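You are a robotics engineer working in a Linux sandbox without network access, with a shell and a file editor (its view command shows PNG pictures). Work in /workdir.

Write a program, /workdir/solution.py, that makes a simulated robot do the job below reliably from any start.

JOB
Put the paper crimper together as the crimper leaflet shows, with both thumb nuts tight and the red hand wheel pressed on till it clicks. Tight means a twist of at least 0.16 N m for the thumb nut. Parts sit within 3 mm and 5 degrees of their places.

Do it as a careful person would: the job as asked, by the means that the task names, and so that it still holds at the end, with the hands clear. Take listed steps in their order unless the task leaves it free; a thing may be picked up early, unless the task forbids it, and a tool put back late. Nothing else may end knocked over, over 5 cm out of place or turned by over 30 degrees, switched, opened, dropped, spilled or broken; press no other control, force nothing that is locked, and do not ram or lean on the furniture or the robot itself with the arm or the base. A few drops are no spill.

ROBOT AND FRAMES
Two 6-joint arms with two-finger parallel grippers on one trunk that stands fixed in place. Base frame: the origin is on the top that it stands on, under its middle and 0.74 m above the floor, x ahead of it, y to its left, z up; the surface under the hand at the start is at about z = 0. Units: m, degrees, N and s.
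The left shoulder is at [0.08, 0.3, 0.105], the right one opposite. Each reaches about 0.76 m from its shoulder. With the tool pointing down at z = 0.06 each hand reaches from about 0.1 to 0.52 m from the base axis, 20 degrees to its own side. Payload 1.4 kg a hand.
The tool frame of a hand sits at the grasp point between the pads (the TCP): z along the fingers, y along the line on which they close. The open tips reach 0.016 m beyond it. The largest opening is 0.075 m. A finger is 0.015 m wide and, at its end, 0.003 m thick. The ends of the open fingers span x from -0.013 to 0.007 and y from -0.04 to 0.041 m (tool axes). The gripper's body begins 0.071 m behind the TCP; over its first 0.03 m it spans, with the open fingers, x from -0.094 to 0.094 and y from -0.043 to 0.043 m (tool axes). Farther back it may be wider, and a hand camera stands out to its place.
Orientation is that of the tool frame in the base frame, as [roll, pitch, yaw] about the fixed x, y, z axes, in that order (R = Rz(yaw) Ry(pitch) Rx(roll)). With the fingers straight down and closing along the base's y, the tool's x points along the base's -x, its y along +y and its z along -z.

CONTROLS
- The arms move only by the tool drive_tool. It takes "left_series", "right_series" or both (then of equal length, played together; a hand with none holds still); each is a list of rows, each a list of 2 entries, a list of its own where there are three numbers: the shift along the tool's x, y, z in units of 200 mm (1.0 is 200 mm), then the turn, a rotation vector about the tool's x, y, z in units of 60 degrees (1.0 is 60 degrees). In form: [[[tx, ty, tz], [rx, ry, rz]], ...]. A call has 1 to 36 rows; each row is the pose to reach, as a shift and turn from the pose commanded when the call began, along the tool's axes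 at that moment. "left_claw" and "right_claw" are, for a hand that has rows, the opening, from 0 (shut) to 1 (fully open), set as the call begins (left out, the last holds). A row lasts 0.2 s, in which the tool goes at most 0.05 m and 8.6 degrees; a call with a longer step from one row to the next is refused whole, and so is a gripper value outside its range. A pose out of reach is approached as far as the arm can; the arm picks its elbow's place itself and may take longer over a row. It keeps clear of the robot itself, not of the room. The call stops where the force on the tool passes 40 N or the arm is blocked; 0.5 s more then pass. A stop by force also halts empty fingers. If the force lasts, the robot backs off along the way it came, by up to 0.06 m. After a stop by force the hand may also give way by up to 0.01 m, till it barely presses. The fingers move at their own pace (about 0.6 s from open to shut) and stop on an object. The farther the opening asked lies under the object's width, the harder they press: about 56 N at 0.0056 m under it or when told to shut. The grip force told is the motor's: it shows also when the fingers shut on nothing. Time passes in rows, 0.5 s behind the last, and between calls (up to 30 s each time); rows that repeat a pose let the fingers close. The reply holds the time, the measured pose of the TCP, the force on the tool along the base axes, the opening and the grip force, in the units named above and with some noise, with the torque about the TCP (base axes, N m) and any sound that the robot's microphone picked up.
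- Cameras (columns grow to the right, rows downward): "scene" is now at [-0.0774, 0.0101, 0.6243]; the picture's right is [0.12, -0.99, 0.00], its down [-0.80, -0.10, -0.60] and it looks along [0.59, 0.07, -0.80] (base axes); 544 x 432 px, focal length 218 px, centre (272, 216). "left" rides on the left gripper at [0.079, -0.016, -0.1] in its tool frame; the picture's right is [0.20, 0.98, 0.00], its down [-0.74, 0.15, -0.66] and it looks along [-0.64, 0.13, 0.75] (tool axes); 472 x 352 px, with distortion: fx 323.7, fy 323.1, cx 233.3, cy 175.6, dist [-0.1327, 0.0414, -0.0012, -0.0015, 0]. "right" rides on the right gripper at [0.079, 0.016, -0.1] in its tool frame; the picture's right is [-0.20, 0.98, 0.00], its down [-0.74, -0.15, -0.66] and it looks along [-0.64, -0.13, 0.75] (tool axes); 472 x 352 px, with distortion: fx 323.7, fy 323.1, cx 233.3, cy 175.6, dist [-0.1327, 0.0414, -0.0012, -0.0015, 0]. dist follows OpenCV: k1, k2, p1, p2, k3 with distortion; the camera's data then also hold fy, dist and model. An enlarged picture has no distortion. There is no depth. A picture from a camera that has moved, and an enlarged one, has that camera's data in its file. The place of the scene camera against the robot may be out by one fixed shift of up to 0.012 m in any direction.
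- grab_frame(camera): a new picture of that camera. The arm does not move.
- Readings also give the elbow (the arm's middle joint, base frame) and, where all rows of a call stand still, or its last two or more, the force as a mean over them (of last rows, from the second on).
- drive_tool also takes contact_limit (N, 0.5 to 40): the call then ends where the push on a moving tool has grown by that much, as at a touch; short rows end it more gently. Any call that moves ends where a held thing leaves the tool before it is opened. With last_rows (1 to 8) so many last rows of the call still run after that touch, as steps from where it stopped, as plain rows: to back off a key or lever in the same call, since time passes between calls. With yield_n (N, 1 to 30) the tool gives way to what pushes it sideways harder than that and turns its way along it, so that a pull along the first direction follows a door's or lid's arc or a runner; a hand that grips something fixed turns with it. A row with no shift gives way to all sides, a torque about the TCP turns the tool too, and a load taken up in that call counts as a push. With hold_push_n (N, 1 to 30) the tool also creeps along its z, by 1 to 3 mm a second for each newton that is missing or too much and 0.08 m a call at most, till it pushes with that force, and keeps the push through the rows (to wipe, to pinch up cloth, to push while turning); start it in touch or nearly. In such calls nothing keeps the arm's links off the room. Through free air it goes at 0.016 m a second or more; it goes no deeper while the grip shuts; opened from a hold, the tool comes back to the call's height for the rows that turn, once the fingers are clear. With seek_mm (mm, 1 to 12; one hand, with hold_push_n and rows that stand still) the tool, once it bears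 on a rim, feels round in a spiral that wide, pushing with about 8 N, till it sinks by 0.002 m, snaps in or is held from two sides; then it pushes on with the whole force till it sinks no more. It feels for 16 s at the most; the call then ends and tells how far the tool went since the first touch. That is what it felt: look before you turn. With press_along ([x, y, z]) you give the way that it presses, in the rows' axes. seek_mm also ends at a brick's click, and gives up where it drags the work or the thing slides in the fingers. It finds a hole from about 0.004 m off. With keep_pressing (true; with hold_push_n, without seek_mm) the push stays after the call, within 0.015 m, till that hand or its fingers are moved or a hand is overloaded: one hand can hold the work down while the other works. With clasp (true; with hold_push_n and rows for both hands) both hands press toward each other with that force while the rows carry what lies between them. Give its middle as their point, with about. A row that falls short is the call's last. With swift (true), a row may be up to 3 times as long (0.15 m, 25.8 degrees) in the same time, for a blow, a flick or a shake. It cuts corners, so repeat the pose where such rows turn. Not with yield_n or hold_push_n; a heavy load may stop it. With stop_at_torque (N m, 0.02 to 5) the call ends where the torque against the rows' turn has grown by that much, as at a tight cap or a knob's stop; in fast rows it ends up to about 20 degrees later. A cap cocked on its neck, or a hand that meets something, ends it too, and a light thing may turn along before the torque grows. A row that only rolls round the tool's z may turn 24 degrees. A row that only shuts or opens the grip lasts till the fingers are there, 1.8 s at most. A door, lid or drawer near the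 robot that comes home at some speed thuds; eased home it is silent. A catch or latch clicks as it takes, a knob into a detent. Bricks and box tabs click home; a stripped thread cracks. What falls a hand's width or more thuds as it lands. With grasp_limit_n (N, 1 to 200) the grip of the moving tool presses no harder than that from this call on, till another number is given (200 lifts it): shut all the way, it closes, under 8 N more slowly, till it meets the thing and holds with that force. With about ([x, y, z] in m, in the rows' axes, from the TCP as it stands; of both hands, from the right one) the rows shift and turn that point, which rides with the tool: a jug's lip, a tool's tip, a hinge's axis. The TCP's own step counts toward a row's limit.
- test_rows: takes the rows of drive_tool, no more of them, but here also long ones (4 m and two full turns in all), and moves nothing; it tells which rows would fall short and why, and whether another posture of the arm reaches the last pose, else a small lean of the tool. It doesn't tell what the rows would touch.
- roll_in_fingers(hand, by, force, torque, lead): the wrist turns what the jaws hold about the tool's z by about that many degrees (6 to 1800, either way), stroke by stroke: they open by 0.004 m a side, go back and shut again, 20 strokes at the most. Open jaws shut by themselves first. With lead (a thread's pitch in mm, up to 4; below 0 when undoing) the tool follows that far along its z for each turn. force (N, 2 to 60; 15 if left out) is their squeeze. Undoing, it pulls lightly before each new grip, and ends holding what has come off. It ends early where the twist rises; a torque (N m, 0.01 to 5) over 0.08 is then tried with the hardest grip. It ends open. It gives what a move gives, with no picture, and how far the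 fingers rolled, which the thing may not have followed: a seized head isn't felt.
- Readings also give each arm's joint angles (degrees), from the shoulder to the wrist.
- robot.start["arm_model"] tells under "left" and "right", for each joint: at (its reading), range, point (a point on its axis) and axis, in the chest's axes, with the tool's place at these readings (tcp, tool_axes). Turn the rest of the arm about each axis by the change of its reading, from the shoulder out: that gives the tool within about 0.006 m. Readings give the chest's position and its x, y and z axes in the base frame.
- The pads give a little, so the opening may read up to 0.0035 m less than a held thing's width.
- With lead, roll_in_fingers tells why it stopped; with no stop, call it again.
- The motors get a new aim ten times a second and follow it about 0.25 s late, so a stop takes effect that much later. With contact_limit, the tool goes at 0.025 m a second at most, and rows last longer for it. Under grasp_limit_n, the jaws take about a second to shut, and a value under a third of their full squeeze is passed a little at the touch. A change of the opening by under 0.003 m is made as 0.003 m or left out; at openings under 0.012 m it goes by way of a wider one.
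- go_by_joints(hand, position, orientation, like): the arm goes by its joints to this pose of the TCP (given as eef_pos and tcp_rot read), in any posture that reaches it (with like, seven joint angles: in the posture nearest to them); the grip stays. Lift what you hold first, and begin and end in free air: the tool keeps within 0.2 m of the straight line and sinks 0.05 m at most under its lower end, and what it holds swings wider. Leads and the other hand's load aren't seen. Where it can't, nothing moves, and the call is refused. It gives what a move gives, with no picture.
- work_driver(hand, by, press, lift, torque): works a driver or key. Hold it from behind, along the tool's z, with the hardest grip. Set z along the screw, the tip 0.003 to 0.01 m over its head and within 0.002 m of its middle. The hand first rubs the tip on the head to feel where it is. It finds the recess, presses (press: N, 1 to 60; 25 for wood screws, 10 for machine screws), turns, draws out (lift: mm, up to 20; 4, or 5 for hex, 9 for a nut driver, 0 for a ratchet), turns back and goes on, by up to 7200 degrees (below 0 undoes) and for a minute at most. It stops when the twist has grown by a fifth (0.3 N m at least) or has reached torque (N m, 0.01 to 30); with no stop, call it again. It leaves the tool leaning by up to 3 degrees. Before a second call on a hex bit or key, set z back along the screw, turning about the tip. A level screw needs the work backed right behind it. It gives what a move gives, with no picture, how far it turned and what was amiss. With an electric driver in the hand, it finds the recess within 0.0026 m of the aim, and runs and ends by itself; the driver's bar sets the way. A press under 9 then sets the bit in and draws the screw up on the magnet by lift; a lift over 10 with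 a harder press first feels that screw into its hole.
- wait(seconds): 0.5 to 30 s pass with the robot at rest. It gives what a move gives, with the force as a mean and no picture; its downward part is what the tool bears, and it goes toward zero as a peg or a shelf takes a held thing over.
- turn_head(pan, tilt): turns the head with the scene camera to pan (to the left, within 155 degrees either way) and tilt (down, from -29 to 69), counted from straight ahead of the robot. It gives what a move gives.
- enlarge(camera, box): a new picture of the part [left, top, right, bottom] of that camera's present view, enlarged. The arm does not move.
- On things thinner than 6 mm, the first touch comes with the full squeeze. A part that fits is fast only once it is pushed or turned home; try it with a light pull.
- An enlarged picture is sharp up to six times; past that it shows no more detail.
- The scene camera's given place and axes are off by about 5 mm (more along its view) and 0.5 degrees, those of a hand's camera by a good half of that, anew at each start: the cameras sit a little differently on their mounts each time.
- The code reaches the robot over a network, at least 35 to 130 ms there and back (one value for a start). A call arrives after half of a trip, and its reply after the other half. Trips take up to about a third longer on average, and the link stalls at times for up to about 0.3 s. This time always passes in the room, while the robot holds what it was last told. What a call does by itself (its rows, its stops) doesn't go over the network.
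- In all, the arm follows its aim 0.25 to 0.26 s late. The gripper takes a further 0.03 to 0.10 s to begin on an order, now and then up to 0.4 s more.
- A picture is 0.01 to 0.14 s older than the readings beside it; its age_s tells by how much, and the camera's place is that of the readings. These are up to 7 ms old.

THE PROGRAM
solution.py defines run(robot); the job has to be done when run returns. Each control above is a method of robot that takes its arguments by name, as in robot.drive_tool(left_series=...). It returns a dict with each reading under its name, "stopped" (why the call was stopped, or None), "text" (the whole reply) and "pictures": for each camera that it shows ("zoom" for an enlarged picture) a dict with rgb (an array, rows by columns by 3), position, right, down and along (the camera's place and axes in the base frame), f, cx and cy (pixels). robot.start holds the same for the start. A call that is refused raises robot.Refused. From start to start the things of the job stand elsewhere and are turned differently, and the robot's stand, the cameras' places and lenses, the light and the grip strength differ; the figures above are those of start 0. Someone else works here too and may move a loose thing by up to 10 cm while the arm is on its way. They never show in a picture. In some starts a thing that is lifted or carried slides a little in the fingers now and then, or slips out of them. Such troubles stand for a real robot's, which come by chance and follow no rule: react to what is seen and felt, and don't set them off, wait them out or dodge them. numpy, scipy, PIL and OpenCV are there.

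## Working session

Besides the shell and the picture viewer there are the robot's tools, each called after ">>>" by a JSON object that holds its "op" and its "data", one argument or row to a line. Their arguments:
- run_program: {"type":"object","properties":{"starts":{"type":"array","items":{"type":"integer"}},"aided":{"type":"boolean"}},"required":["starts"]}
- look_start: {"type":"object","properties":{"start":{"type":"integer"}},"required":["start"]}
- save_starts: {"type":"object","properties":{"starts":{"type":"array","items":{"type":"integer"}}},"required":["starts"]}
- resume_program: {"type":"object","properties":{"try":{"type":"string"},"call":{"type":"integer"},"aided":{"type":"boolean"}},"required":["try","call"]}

Start 0 reads:
time_s: 0.0
left_eef_pos: [0.3983, 0.2928, 0.1092]
left_tcp_rot: [-179.1, -0.5, -179.8]
left_ft_force: [0.3, -0.3, 0.1]
left_wrist_torque: [-0.01, -0.02, 0.0]
left_grip_width: 0.075
left_grip_force: 0.0
left_joint angles: [0.7, 25.2, 0.0, 77.4, 77.9, 89.1, 0.9]
left_elbow: [0.1919, 0.2981, 0.344]
right_eef_pos: [0.3985, -0.2945, 0.1215]
right_tcp_rot: [179.3, -1.1, -178.8]
right_ft_force: [-0.9, 0.6, 0.5]
right_wrist_torque: [0.02, -0.02, -0.01]
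right_grip_width: 0.075
right_grip_force: 0.2
right_joint angles: [0.6, 25.9, 0.0, 73.6, 81.5, 89.3, -0.6]
right_elbow: [0.195, -0.299, 0.3419]
chest position: [-0.0001, 0.0001, 0.105]
chest axes: [[1.0, 0.0, 0.0], [0.0, 1.0, 0.0], [0.0, 0.0, 1.0]]
head pan, tilt: [7.0, 53.3]
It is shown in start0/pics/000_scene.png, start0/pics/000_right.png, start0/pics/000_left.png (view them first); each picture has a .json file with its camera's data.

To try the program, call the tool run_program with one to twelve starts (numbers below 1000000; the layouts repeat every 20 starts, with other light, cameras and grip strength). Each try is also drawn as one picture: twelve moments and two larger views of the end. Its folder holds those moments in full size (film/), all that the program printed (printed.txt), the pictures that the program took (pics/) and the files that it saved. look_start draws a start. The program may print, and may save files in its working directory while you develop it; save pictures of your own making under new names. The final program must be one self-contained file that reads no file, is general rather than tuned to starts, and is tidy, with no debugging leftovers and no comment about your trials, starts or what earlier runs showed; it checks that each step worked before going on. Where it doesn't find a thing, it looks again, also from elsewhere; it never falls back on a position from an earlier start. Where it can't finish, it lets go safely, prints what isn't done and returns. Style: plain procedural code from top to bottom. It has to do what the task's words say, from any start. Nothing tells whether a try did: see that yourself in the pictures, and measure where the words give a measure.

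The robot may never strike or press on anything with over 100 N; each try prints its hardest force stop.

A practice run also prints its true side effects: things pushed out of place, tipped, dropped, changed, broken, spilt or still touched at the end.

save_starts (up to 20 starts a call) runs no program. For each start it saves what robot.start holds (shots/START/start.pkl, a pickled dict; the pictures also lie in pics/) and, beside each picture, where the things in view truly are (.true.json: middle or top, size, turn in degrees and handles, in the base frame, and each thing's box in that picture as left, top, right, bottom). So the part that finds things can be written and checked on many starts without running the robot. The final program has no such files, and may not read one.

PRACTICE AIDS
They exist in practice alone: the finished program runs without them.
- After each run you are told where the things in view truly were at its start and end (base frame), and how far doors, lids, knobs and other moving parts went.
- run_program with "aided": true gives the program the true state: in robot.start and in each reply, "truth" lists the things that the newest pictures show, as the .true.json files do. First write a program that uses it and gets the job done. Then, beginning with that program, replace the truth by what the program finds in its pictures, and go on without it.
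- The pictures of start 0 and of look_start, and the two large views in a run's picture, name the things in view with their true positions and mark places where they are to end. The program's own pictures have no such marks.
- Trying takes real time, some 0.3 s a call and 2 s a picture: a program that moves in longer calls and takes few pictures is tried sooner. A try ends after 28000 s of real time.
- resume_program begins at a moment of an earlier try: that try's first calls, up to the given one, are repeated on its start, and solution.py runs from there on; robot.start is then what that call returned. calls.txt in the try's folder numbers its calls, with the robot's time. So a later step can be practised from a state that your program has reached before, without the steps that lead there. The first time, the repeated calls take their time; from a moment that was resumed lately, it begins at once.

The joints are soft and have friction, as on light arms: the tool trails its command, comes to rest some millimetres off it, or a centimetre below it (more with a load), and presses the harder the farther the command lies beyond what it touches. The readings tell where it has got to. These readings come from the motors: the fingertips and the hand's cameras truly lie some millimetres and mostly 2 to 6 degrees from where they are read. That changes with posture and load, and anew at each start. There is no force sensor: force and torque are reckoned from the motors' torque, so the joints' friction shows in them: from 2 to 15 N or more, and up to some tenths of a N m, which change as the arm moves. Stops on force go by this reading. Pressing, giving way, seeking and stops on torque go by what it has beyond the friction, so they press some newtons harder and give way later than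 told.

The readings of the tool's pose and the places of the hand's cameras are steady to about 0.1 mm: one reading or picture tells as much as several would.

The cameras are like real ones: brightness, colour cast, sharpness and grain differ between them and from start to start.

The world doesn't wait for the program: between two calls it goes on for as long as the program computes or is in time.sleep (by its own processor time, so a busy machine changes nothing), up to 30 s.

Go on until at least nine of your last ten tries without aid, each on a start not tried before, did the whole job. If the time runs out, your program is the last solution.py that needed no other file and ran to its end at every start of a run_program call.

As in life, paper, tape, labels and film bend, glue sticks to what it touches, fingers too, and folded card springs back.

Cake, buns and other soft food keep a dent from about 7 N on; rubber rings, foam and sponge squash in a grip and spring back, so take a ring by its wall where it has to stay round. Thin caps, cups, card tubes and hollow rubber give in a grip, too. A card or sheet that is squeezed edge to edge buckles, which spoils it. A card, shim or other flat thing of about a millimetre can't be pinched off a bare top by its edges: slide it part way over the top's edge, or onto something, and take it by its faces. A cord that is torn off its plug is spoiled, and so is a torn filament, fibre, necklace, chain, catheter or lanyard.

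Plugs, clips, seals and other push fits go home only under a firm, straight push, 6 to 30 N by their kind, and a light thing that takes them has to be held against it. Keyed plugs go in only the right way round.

```bash
cd /workdir; ls -laR . | head -50; cat start0/pics/*.json; nproc; python3 -c "import cv2, numpy, scipy; print(cv2.__version__, numpy.__version__, scipy.__version__)"
```

```text
.:
total 16
drwxr-xr-x  4 agent agent 4096 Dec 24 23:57 .
drwxr-xr-x 22 root  root  4096 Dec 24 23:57 ..
drwxr-xr-x  2 agent agent 4096 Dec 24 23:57 pics
drwxr-xr-x  3 agent agent 4096 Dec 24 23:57 start0

./pics:
total 8
drwxr-xr-x 2 agent agent 4096 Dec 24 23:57 .
drwxr-xr-x 4 agent agent 4096 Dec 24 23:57 ..

./start0:
total 12
drwxr-xr-x 3 agent agent 4096 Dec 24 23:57 .
drwxr-xr-x 4 agent agent 4096 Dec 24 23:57 ..
drwxr-xr-x 2 agent agent 4096 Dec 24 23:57 pics

./start0/pics:
total 756
drwxr-xr-x 2 agent agent   4096 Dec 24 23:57 .
drwxr-xr-x 3 agent agent   4096 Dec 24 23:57 ..
-rw-r--r-- 1 agent agent    279 Jan  1  1970 000_left.json
-rw-r--r-- 1 agent agent 219142 Jan  1  1970 000_left.png
-rw-r--r-- 1 agent agent    280 Jan  1  1970 000_right.json
-rw-r--r-- 1 agent agent 219931 Jan  1  1970 000_right.png
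-rw-r--r-- 1 agent agent    199 Jan  1  1970 000_scene.json
-rw-r--r-- 1 agent agent 308546 Jan  1  1970 000_scene.png
{"position": [0.3216, 0.2781, 0.2111], "right": [-0.2085, 0.9779, -0.0144], "down": [0.7433, 0.1679, 0.6476], "along": [0.6357, 0.1243, -0.7619], "f": 323.7, "cx": 233.3, "cy": 175.6, "fy": 323.1, "dist": [-0.1327, 0.0414, -0.0012, -0.0015, 0], "model": "radial", "age_s": 0.044}{"position": [0.3213, -0.2802, 0.2229], "right": [0.1808, 0.9835, 0.0076], "down": [0.7534, -0.1436, 0.6418], "along": [0.6323, -0.1103, -0.7669], "f": 323.7, "cx": 233.3, "cy": 175.6, "fy": 323.1, "dist": [-0.1327, 0.0414, -0.0012, -0.0015, 0], "model": "radial", "age_s": 0.032}{"position": [-0.0774, 0.0101, 0.6243], "right": [0.1215, -0.9926, 0.0], "down": [-0.7957, -0.0974, -0.5978], "along": [0.5934, 0.0726, -0.8016], "f": 218.1, "cx": 272.0, "cy": 216.0, "age_s": 0.019}2
4.12.0 2.3.5 1.16.1
```

View /workdir/start0/pics/000_scene.png

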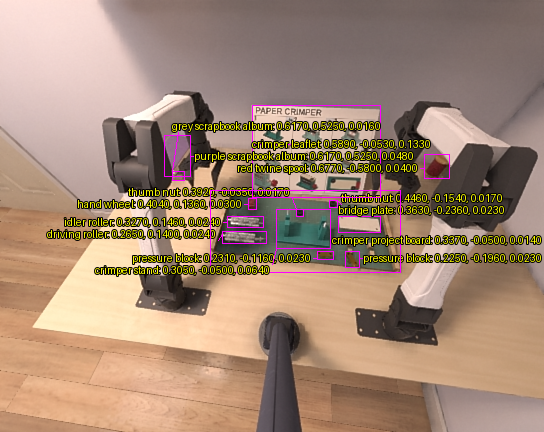

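View /workdir/start0/pics/000_right.png

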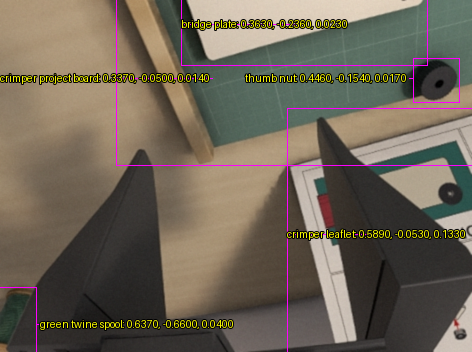

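View /workdir/start0/pics/000_left.png

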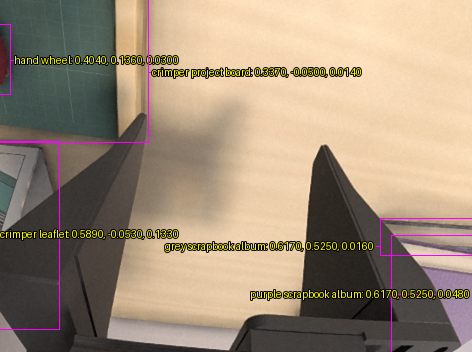

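>>> {"op": "save_starts", "data": {
  "starts": [0,1,2,3,4,5,6,7,8,9,10,11,12,13,14,15,16,17,18,19]
}}

```text
shots/0: start.pkl, pics/000_scene.true.json, pics/000_right.true.json, pics/000_left.true.json
shots/1: start.pkl, pics/000_scene.true.json, pics/000_right.true.json, pics/000_left.true.json
shots/2: start.pkl, pics/000_scene.true.json, pics/000_right.true.json, pics/000_left.true.json
shots/3: start.pkl, pics/000_scene.true.json, pics/000_right.true.json, pics/000_left.true.json
shots/4: start.pkl, pics/000_scene.true.json, pics/000_right.true.json, pics/000_left.true.json
shots/5: start.pkl, pics/000_scene.true.json, pics/000_right.true.json, pics/000_left.true.json
shots/6: start.pkl, pics/000_scene.true.json, pics/000_right.true.json, pics/000_left.true.json
shots/7: start.pkl, pics/000_scene.true.json, pics/000_right.true.json, pics/000_left.true.json
shots/8: start.pkl, pics/000_scene.true.json, pics/000_right.true.json, pics/000_left.true.json
shots/9: start.pkl, pics/000_scene.true.json, pics/000_right.true.json, pics/000_left.true.json
shots/10: start.pkl, pics/000_scene.true.json, pics/000_right.true.json, pics/000_left.true.json
shots/11: start.pkl, pics/000_scene.true.json, pics/000_right.true.json, pics/000_left.true.json
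shots/12: start.pkl, pics/000_scene.true.json, pics/000_right.true.json, pics/000_left.true.json
shots/13: start.pkl, pics/000_scene.true.json, pics/000_right.true.json, pics/000_left.true.json
shots/14: start.pkl, pics/000_scene.true.json, pics/000_right.true.json, pics/000_left.true.json
shots/15: start.pkl, pics/000_scene.true.json, pics/000_right.true.json, pics/000_left.true.json
shots/16: start.pkl, pics/000_scene.true.json, pics/000_right.true.json, pics/000_left.true.json
shots/17: start.pkl, pics/000_scene.true.json, pics/000_right.true.json, pics/000_left.true.json
shots/18: start.pkl, pics/000_scene.true.json, pics/000_right.true.json, pics/000_left.true.json
shots/19: start.pkl, pics/000_scene.true.json, pics/000_right.true.json, pics/000_left.true.json
```

```bash
cd /workdir; cat > solution.py <<'E'
import numpy as np
from PIL import Image
def run(robot):
    print({k:v for k,v in robot.start.items() if k!='pictures'})
    for i,b in enumerate([[245,100,390,200],[250,115,320,160],[290,115,350,160],[320,115,390,160],[250,150,320,200],[290,150,350,200],[320,150,390,200],[205,185,410,280],[210,190,290,260],[270,190,345,260],[310,190,405,275]]):
        r=robot.enlarge(camera='scene',box=b)
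        print(r['text'])
        print({k:(v if k!='rgb' else v.shape) for k,v in r['pictures']['zoom'].items()})
E
```

```text
(no output)
```

>>> {"op": "run_program", "data": {
  "starts": [0],
  "aided": true
}}

```text
start 0: the program ran to its end; ended at 1 s after 11 calls; force stops 0; side effects: none; picture: runs/002_start0/film.png
truly, at the start (base frame, m): driving roller middle [0.265, 0.14, 0.024], turned 10.0 degrees; idler roller middle [0.327, 0.146, 0.024], turned -5.0 degrees; pressure block middle [0.225, -0.196, 0.023], turned -56.0 degrees; pressure block middle [0.231, -0.116, 0.023], turned 3.0 degrees; bridge plate middle [0.363, -0.236, 0.023], turned -90.0 degrees; thumb nut middle [0.446, -0.154, 0.017], turned -83.0 degrees; thumb nut middle [0.392, -0.035, 0.017], turned -144.0 degrees; hand wheel middle [0.404, 0.136, 0.03], turned -180.0 degrees; crimper project board middle [0.337, -0.05, 0.014], turned -90.0 degrees; crimper stand middle [0.305, -0.05, 0.064], turned -90.0 degrees; crimper leaflet middle [0.589, -0.053, 0.133], turned -87.0 degrees; purple scrapbook album middle [0.617, 0.525, 0.048], turned -95.0 degrees; grey scrapbook album middle [0.617, 0.525, 0.016], turned -87.0 degrees; red twine spool middle [0.677, -0.58, 0.04], turned 90.0 degrees; green twine spool middle [0.637, -0.66, 0.04], turned 90.0 degrees
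truly, at the end (base frame, m): driving roller middle [0.265, 0.14, 0.024], turned 10.0 degrees; idler roller middle [0.327, 0.146, 0.024], turned -5.0 degrees; pressure block middle [0.225, -0.196, 0.023], turned -56.0 degrees; pressure block middle [0.231, -0.116, 0.023], turned 3.0 degrees; bridge plate middle [0.363, -0.236, 0.023], turned -90.0 degrees; thumb nut middle [0.446, -0.154, 0.017], turned -83.0 degrees; thumb nut middle [0.392, -0.035, 0.017], turned -144.0 degrees; hand wheel middle [0.404, 0.136, 0.03], turned -180.0 degrees; crimper project board middle [0.337, -0.05, 0.014], turned -90.0 degrees; crimper stand middle [0.305, -0.05, 0.064], turned -90.0 degrees; crimper leaflet middle [0.589, -0.053, 0.133], turned -87.0 degrees; purple scrapbook album middle [0.617, 0.525, 0.048], turned -95.0 degrees; grey scrapbook album middle [0.617, 0.525, 0.016], turned -87.0 degrees; red twine spool middle [0.677, -0.58, 0.04], turned 90.0 degrees; green twine spool middle [0.637, -0.66, 0.04], turned 90.0 degrees
 'cy': 927.7, 'age_s': 0.031, 'rgb': (432, 544, 3)}
7.77 times; it has an f, cx and cy of its own
{'position': array([-0.0774,  0.0101,  0.6243]), 'right': array([ 0.1215, -0.9926,  0.    ]), 'down': array([-0.7957, -0.0974, -0.5978]), 'along': array([ 0.5934,  0.0726, -0.8016]), 'f': 1694.7, 'cx': -373.0, 'cy': 826.1, 'age_s': 0.048, 'rgb': (432, 544, 3)}
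7.77 times; it has an f, cx and cy of its own
{'position': array([-0.0774,  0.0101,  0.6243]), 'right': array([ 0.1215, -0.9926,  0.    ]), 'down': array([-0.7957, -0.0974, -0.5978]), 'along': array([ 0.5934,  0.0726, -0.8016]), 'f': 1694.7, 'cx': 171.0, 'cy': 534.6, 'age_s': 0.031, 'rgb': (432, 544, 3)}
8.64 times; it has an f, cx and cy of its own
{'position': array([-0.0774,  0.0101,  0.6243]), 'right': array([ 0.1215, -0.9926,  0.    ]), 'down': array([-0.7957, -0.0974, -0.5978]), 'along': array([ 0.5934,  0.0726, -0.8016]), 'f': 1884.1, 'cx': -142.7, 'cy': 570.2, 'age_s': 0.047, 'rgb': (432, 544, 3)}
7.77 times; it has an f, cx and cy of its own
{'position': array([-0.0774,  0.0101,  0.6243]), 'right': array([ 0.1215, -0.9926,  0.    ]), 'down': array([-0.7957, -0.0974, -0.5978]), 'along': array([ 0.5934,  0.0726, -0.8016]), 'f': 1694.7, 'cx': -373.0, 'cy': 534.6, 'age_s': 0.03, 'rgb': (432, 544, 3)}
2.65 times; it has an f, cx and cy of its own
{'position': array([-0.0774,  0.0101,  0.6243]), 'right': array([ 0.1215, -0.9926,  0.    ]), 'down': array([-0.7957, -0.0974, -0.5978]), 'along': array([ 0.5934,  0.0726, -0.8016]), 'f': 578.7, 'cx': 177.8, 'cy': 172.2, 'age_s': 0.023, 'rgb': (432, 544, 3)}
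6.17 times; it has an f, cx and cy of its own
{'position': array([-0.0774,  0.0101,  0.6243]), 'right': array([ 0.1215, -0.9926,  0.    ]), 'down': array([-0.7957, -0.0974, -0.5978]), 'along': array([ 0.5934,  0.0726, -0.8016]), 'f': 1345.8, 'cx': 407.8, 'cy': 160.5, 'age_s': 0.05, 'rgb': (432, 544, 3)}
6.17 times; it has an f, cx and cy of its own
{'position': array([-0.0774,  0.0101,  0.6243]), 'right': array([ 0.1215, -0.9926,  0.    ]), 'down': array([-0.7957, -0.0974, -0.5978]), 'along': array([ 0.5934,  0.0726, -0.8016]), 'f': 1345.8, 'cx': 52.9, 'cy': 160.5, 'age_s': 0.043, 'rgb': (432, 544, 3)}
5.08 times; it has an f, cx and cy of its own
{'position': array([-0.0774,  0.0101,  0.6243]), 'right': array([ 0.1215, -0.9926,  0.    ]), 'down': array([-0.7957, -0.0974, -0.5978]), 'along': array([ 0.5934,  0.0726, -0.8016]), 'f': 1108.3, 'cx': -162.5, 'cy': 132.1, 'age_s': 0.026, 'rgb': (432, 544, 3)}
```

```bash
cd /workdir; ls -R runs | head -60; head -c 5000 runs/002_start0/printed.txt; echo; cat shots/0/pics/000_scene.true.json
```

```text
runs:
002_start0

runs/002_start0:
calls.txt
film
film.png
pics
printed.txt
solution.py

runs/002_start0/film:
00_0s.png
01_0s.png
02_0s.png
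03_0s.png
04_0s.png
05_0s.png
06_1s.png
07_1s.png
08_1s.png
09_1s.png
10_1s.png
11_1s.png

runs/002_start0/pics:
000_left.json
000_left.png
000_right.json
000_right.png
000_scene.json
000_scene.png
001_zoom.json
001_zoom.png
002_zoom.json
002_zoom.png
003_zoom.json
003_zoom.png
004_zoom.json
004_zoom.png
005_zoom.json
005_zoom.png
006_zoom.json
006_zoom.png
007_zoom.json
007_zoom.png
008_zoom.json
008_zoom.png
009_zoom.json
009_zoom.png
010_zoom.json
010_zoom.png
011_zoom.json
011_zoom.png
{'stopped': None, 'text': 'time_s: 0.0\nleft_eef_pos: [0.3983, 0.2928, 0.1092]\nleft_tcp_rot: [-179.1, -0.5, -179.8]\nleft_ft_force: [0.3, -0.3, 0.1]\nleft_wrist_torque: [-0.01, -0.02, 0.0]\nleft_grip_width: 0.075\nleft_grip_force: 0.0\nleft_joint angles: [0.7, 25.2, 0.0, 77.4, 77.9, 89.1, 0.9]\nleft_elbow: [0.1919, 0.2981, 0.344]\nright_eef_pos: [0.3985, -0.2945, 0.1215]\nright_tcp_rot: [179.3, -1.1, -178.8]\nright_ft_force: [-0.9, 0.6, 0.5]\nright_wrist_torque: [0.02, -0.02, -0.01]\nright_grip_width: 0.075\nright_grip_force: 0.2\nright_joint angles: [0.6, 25.9, 0.0, 73.6, 81.5, 89.3, -0.6]\nright_elbow: [0.195, -0.299, 0.3419]\nchest position: [-0.0001, 0.0001, 0.105]\nchest axes: [[1.0, 0.0, 0.0], [0.0, 1.0, 0.0], [0.0, 0.0, 1.0]]\nhead pan, tilt: [7.0, 53.3]', 'time_s': 0.0, 'left_eef_pos': [0.3983, 0.2928, 0.1092], 'left_tcp_rot': [-179.1, -0.5, -179.8], 'left_ft_force': [0.3, -0.3, 0.1], 'left_wrist_torque': [-0.01, -0.02, 0.0], 'left_grip_width': 0.075, 'left_grip_force': 0.0, 'left_joint angles': [0.7, 25.2, 0.0, 77.4, 77.9, 89.1, 0.9], 'left_elbow': [0.1919, 0.2981, 0.344], 'right_eef_pos': [0.3985, -0.2945, 0.1215], 'right_tcp_rot': [179.3, -1.1, -178.8], 'right_ft_force': [-0.9, 0.6, 0.5], 'right_wrist_torque': [0.02, -0.02, -0.01], 'right_grip_width': 0.075, 'right_grip_force':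 0.2, 'right_joint angles': [0.6, 25.9, 0.0, 73.6, 81.5, 89.3, -0.6], 'right_elbow': [0.195, -0.299, 0.3419], 'chest position': [-0.0001, 0.0001, 0.105], 'chest axes': [[1.0, 0.0, 0.0], [0.0, 1.0, 0.0], [0.0, 0.0, 1.0]], 'head pan, tilt': [7.0, 53.3], 'truth': [{'name': 'driving roller', 'centre': [0.265, 0.14, 0.024], 'size': [0.027, 0.027, 0.142], 'yaw': 10.0, 'tilt': 90, 'foot_top_z': [0.01, 0.037]}, {'name': 'idler roller', 'centre': [0.327, 0.146, 0.024], 'size': [0.027, 0.027, 0.122], 'yaw': -5.0, 'tilt': 90, 'foot_top_z': [0.01, 0.037]}, {'name': 'pressure block', 'centre': [0.225, -0.196, 0.023], 'size': [0.014, 0.046, 0.025], 'yaw': -56.0, 'tilt': 0, 'foot_top_z': [0.01, 0.035]}, {'name': 'pressure block', 'centre': [0.231, -0.116, 0.023], 'size': [0.014, 0.046, 0.025], 'yaw': 3.0, 'tilt': 0, 'foot_top_z': [0.01, 0.035]}, {'name': 'bridge plate', 'centre': [0.363, -0.236, 0.023], 'size': [0.132, 0.05, 0.006], 'yaw': -90.0, 'tilt': 0, 'foot_top_z': [0.02, 0.026]}, {'name': 'thumb nut', 'centre': [0.446, -0.154, 0.017], 'size': [0.026, 0.026, 0.014], 'yaw': -83.0, 'tilt': 0, 'foot_top_z': [0.01, 0.024]}, {'name': 'thumb nut', 'centre': [0.392, -0.035, 0.017], 'size': [0.026, 0.026, 0.014], 'yaw': -144.0, 'tilt': 0, 'foot_top_z': [0.01, 0.024]}, {'name': 'hand wheel', 'centre': [0.404, 0.136, 0.03], 'size': [0.039, 0.039, 0.02], 'yaw': -180.0, 'tilt': 90, 'foot_top_z': [0.009, 0.05]}, {'name': 'crimper project board', 'centre': [0.337, -0.05, 0.014], 'size': [0.57, 0.25, 0.028], 'yaw': -90.0, 'tilt': 0, 'foot_top_z': [0.0, 0.028]}, {'name': 'crimper stand', 'centre': [0.305, -0.05, 0.064], 'size': [0.17, 0.08, 0.108], 'yaw': -90.0, 'tilt': 0, 'foot_top_z': [0.01, 0.118]}, {'name': 'crimper leaflet', 'centre': [0.589, -0.053, 0.133], 'size': [0.42, 0.193, 0.265], 'yaw':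 -87.0, 'tilt': 0, 'foot_top_z': [0.0, 0.265]}, {'name': 'purple scrapbook album', 'centre': [0.617, 0.525, 0.048], 'size': [0.16, 0.21, 0.032], 'yaw': -95.0, 'tilt': 0, 'foot_top_z': [0.032, 0.064]}, {'name': 'grey scrapbook album', 'centre': [0.617, 0.525, 0.016], 'size': [0.16, 0.21, 0.032], 'yaw': -87.0, 'tilt': 0, 'foot_top_z': [0.0, 0.032]}, {'name': 'red twine spool', 'centre': [0.677, -0.58, 0.04], 'size': [0.06, 0.06, 0.08], 'yaw': 90.0, 'tilt': 0, 'foot_top_z': [0.0, 0.08]}, {'name': 'green twine spool', 'centre': [0.637, -0.66, 0.04], 'size': [0.06, 0.06, 0.08], 'yaw': 90.0, 'tilt': 0, 'foot_top_z': [0.0, 0.08]}], 'arm_model': {'left': {'at': [0.66, 25.18, 0.0, 77.41, 77.94, 89.13, 0.88], 'range': [[-148.0, 173.0], [-88.0, 118.0], [0.0, 0.0], [2.0, 175.0], [-88.0, 88.0], [2.0, 178.0], [-118.0, 118.0]], 'point': [[0.06, 0.3, -0.0409], [0.08, 0.2997, 0.0], [0.08, 0.2997, 0.0], [0.1923, 0.2984, 0.239], [0.4445, 0.2955, 0.2441], [0.4833, 0.2951, 0.1698], [0.4435, 0.295, 0.1348]], 'axis': [[0.0, 0.0, -1.0], [0.0116, 0.9999, 0.0], [0.0, 0.0, 0.0], [0.0116, 0.9999, 0.0], [0.0116, 0.9999, 0.0], [0.9999, -0.0116, -0.0092], [0.0094, 0.0151, 0.9998]], 'slides': [False, False, False, False, False, False, False], 'tcp': [0.3982, 0.2929, 0.0043], 'tool_axes': [[-1.0, -0.0038, 0.0095], [-0.004, 0.9999, -0.015], [-0.0094, -0.0151, -0.9998]]}, 'right': {'at': [0.61, 25.92, 0.0, 73.61, 81.53, 89.28, -0.59], 'range': [[-148.0, 173.0], [-88.0, 118.0], [0.0, 0.0], [2.0, 175.0], [-88.0, 88.0], [2.0, 178.0], [-118.0, 118.0]], 'point': [[0.06, -0.3, -0.0409], [0.08, -0.2998, 0.0], [0.08, -0.2998, 0.0], [0.1954, -0.2985, 0.2375], [0.4469, -0.2958, 0.2561], [0.4851, -0.2954, 0.1813], [0.4449, -0.2954, 0.1468]], 'axis': [[0.0, 0.0, 1.0], [-0.0107, 0.9999, 0.0], [0.0, 0.0, 0.0], [-0.0107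, 0.9999, 0.0], [-0.0107, 0.9999, 0.0], [-0.9998, -0.0107, 0.0185], [-0.0187, 0.0124
{"time_s": 0.0, "things": [{"name": "driving roller", "centre": [0.265, 0.14, 0.024], "size": [0.027, 0.027, 0.142], "yaw": 10.0, "tilt": 90, "foot_top_z": [0.01, 0.037], "box": [222, 231, 266, 243]}, {"name": "idler roller", "centre": [0.327, 0.146, 0.024], "size": [0.027, 0.027, 0.122], "yaw": -5.0, "tilt": 90, "foot_top_z": [0.01, 0.037], "box": [227, 216, 263, 227]}, {"name": "pressure block", "centre": [0.225, -0.196, 0.023], "size": [0.014, 0.046, 0.025], "yaw": -56.0, "tilt": 0, "foot_top_z": [0.01, 0.035], "box": [345, 251, 359, 267]}, {"name": "pressure block", "centre": [0.231, -0.116, 0.023], "size": [0.014, 0.046, 0.025], "yaw": 3.0, "tilt": 0, "foot_top_z": [0.01, 0.035], "box": [317, 251, 333, 259]}, {"name": "bridge plate", "centre": [0.363, -0.236, 0.023], "size": [0.132, 0.05, 0.006], "yaw": -90.0, "tilt": 0, "foot_top_z": [0.02, 0.026], "box": [338, 216, 380, 232]}, {"name": "thumb nut", "centre": [0.446, -0.154, 0.017], "size": [0.026, 0.026, 0.014], "yaw": -83.0, "tilt": 0, "foot_top_z": [0.01, 0.024], "box": [329, 200, 337, 207]}, {"name": "thumb nut", "centre": [0.392, -0.035, 0.017], "size": [0.026, 0.026, 0.014], "yaw": -144.0, "tilt": 0, "foot_top_z": [0.01, 0.024], "box": [296, 209, 303, 216]}, {"name": "hand wheel", "centre": [0.404, 0.136, 0.03], "size": [0.039, 0.039, 0.02], "yaw": -180.0, "tilt": 90, "foot_top_z": [0.009, 0.05], "box": [248, 198, 256, 209]}, {"name": "crimper project board", "centre": [0.337, -0.05, 0.014], "size": [0.57, 0.25, 0.028], "yaw": -90.0, "tilt": 0, "foot_top_z": [0.0, 0.028], "box": [210, 190, 400, 272]}, {"name": "crimper stand", "centre": [0.305, -0.05, 0.064], "size": [0.17, 0.08, 0.108], "yaw": -90.0, "tilt": 0, "foot_top_z":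 [0.01, 0.118], "box": [276, 209, 330, 248]}, {"name": "crimper leaflet", "centre": [0.589, -0.053, 0.133], "size": [0.42, 0.193, 0.265], "yaw": -87.0, "tilt": 0, "foot_top_z": [0.0, 0.265], "box": [252, 105, 380, 197]}, {"name": "purple scrapbook album", "centre": [0.617, 0.525, 0.048], "size": [0.16, 0.21, 0.032], "yaw": -95.0, "tilt": 0, "foot_top_z": [0.032, 0.064], "box": [164, 135, 190, 176]}, {"name": "grey scrapbook album", "centre": [0.617, 0.525, 0.016], "size": [0.16, 0.21, 0.032], "yaw": -87.0, "tilt": 0, "foot_top_z": [0.0, 0.032], "box": [172, 171, 184, 180]}, {"name": "red twine spool", "centre": [0.677, -0.58, 0.04], "size": [0.06, 0.06, 0.08], "yaw": 90.0, "tilt": 0, "foot_top_z": [0.0, 0.08], "box": [424, 154, 449, 178]}, {"name": "green twine spool", "centre": [0.637, -0.66, 0.04], "size": [0.06, 0.06, 0.08], "yaw": 90.0, "tilt": 0, "foot_top_z": [0.0, 0.08]}]}
```

View /workdir/runs/002_start0/pics/001_zoom.png

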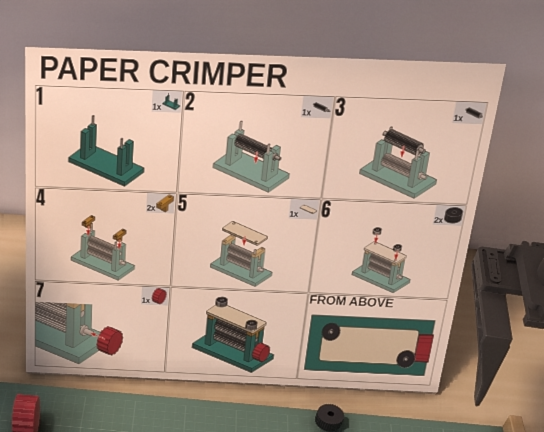

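View /workdir/runs/002_start0/pics/008_zoom.png

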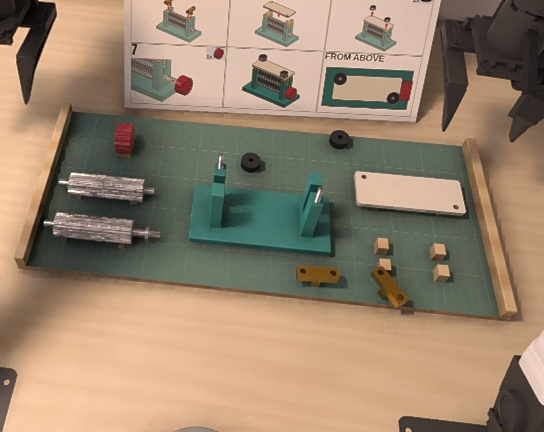

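View /workdir/runs/002_start0/film.png

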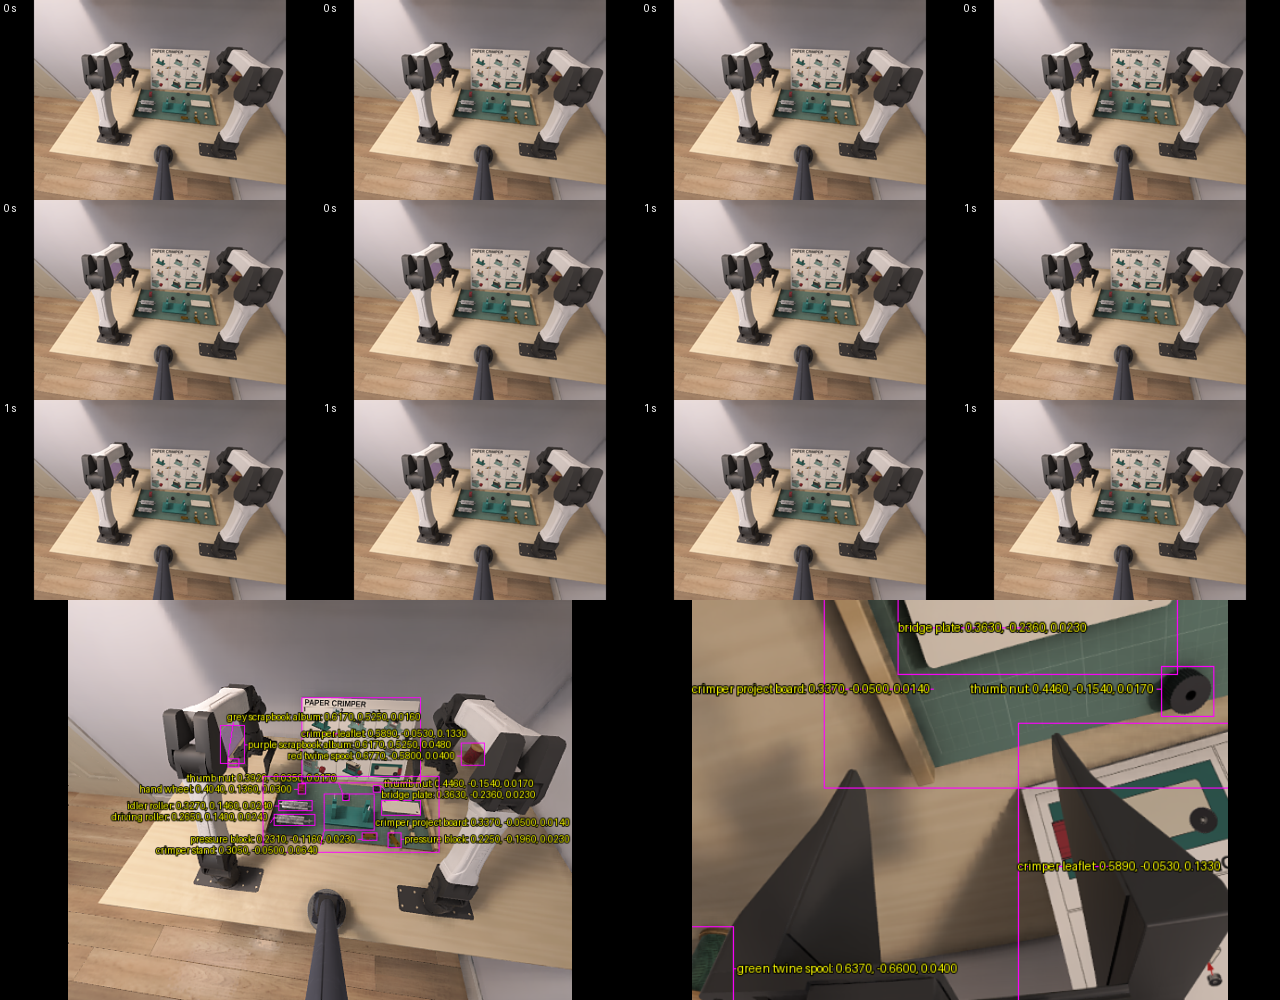

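```bash
cd /workdir; mkdir -p tools view; cat > tools/mont.py <<'E'
import sys
from PIL import Image, ImageDraw
def mont(paths,out,cols=2,scale=1.0,label=True):
    ims=[Image.open(p).convert('RGB') for p in paths]
    ims=[i.resize((int(i.width*scale),int(i.height*scale)),Image.LANCZOS) for i in ims]
    w=max(i.width for i in ims);h=max(i.height for i in ims)
    rows=(len(ims)+cols-1)//cols
    M=Image.new('RGB',(w*cols,h*rows))
    d=ImageDraw.Draw(M)
    for k,i in enumerate(ims):
        M.paste(i,((k%cols)*w,(k//cols)*h))
        if label: d.text(((k%cols)*w+2,(k//cols)*h+2),'/'.join(paths[k].replace('/pics','').split('/')[-2:]),fill=(255,255,0))
    M.save(out)
if __name__=='__main__':
    mont(sys.argv[4:],sys.argv[1],int(sys.argv[2]),float(sys.argv[3]))
E
python3 tools/mont.py view/a.png 3 1.1 runs/002_start0/pics/00[2-7]_zoom.png; python3 tools/mont.py view/b.png 3 1.1 runs/002_start0/pics/009_zoom.png runs/002_start0/pics/01[01]_zoom.png
```

```text
(no output)
```

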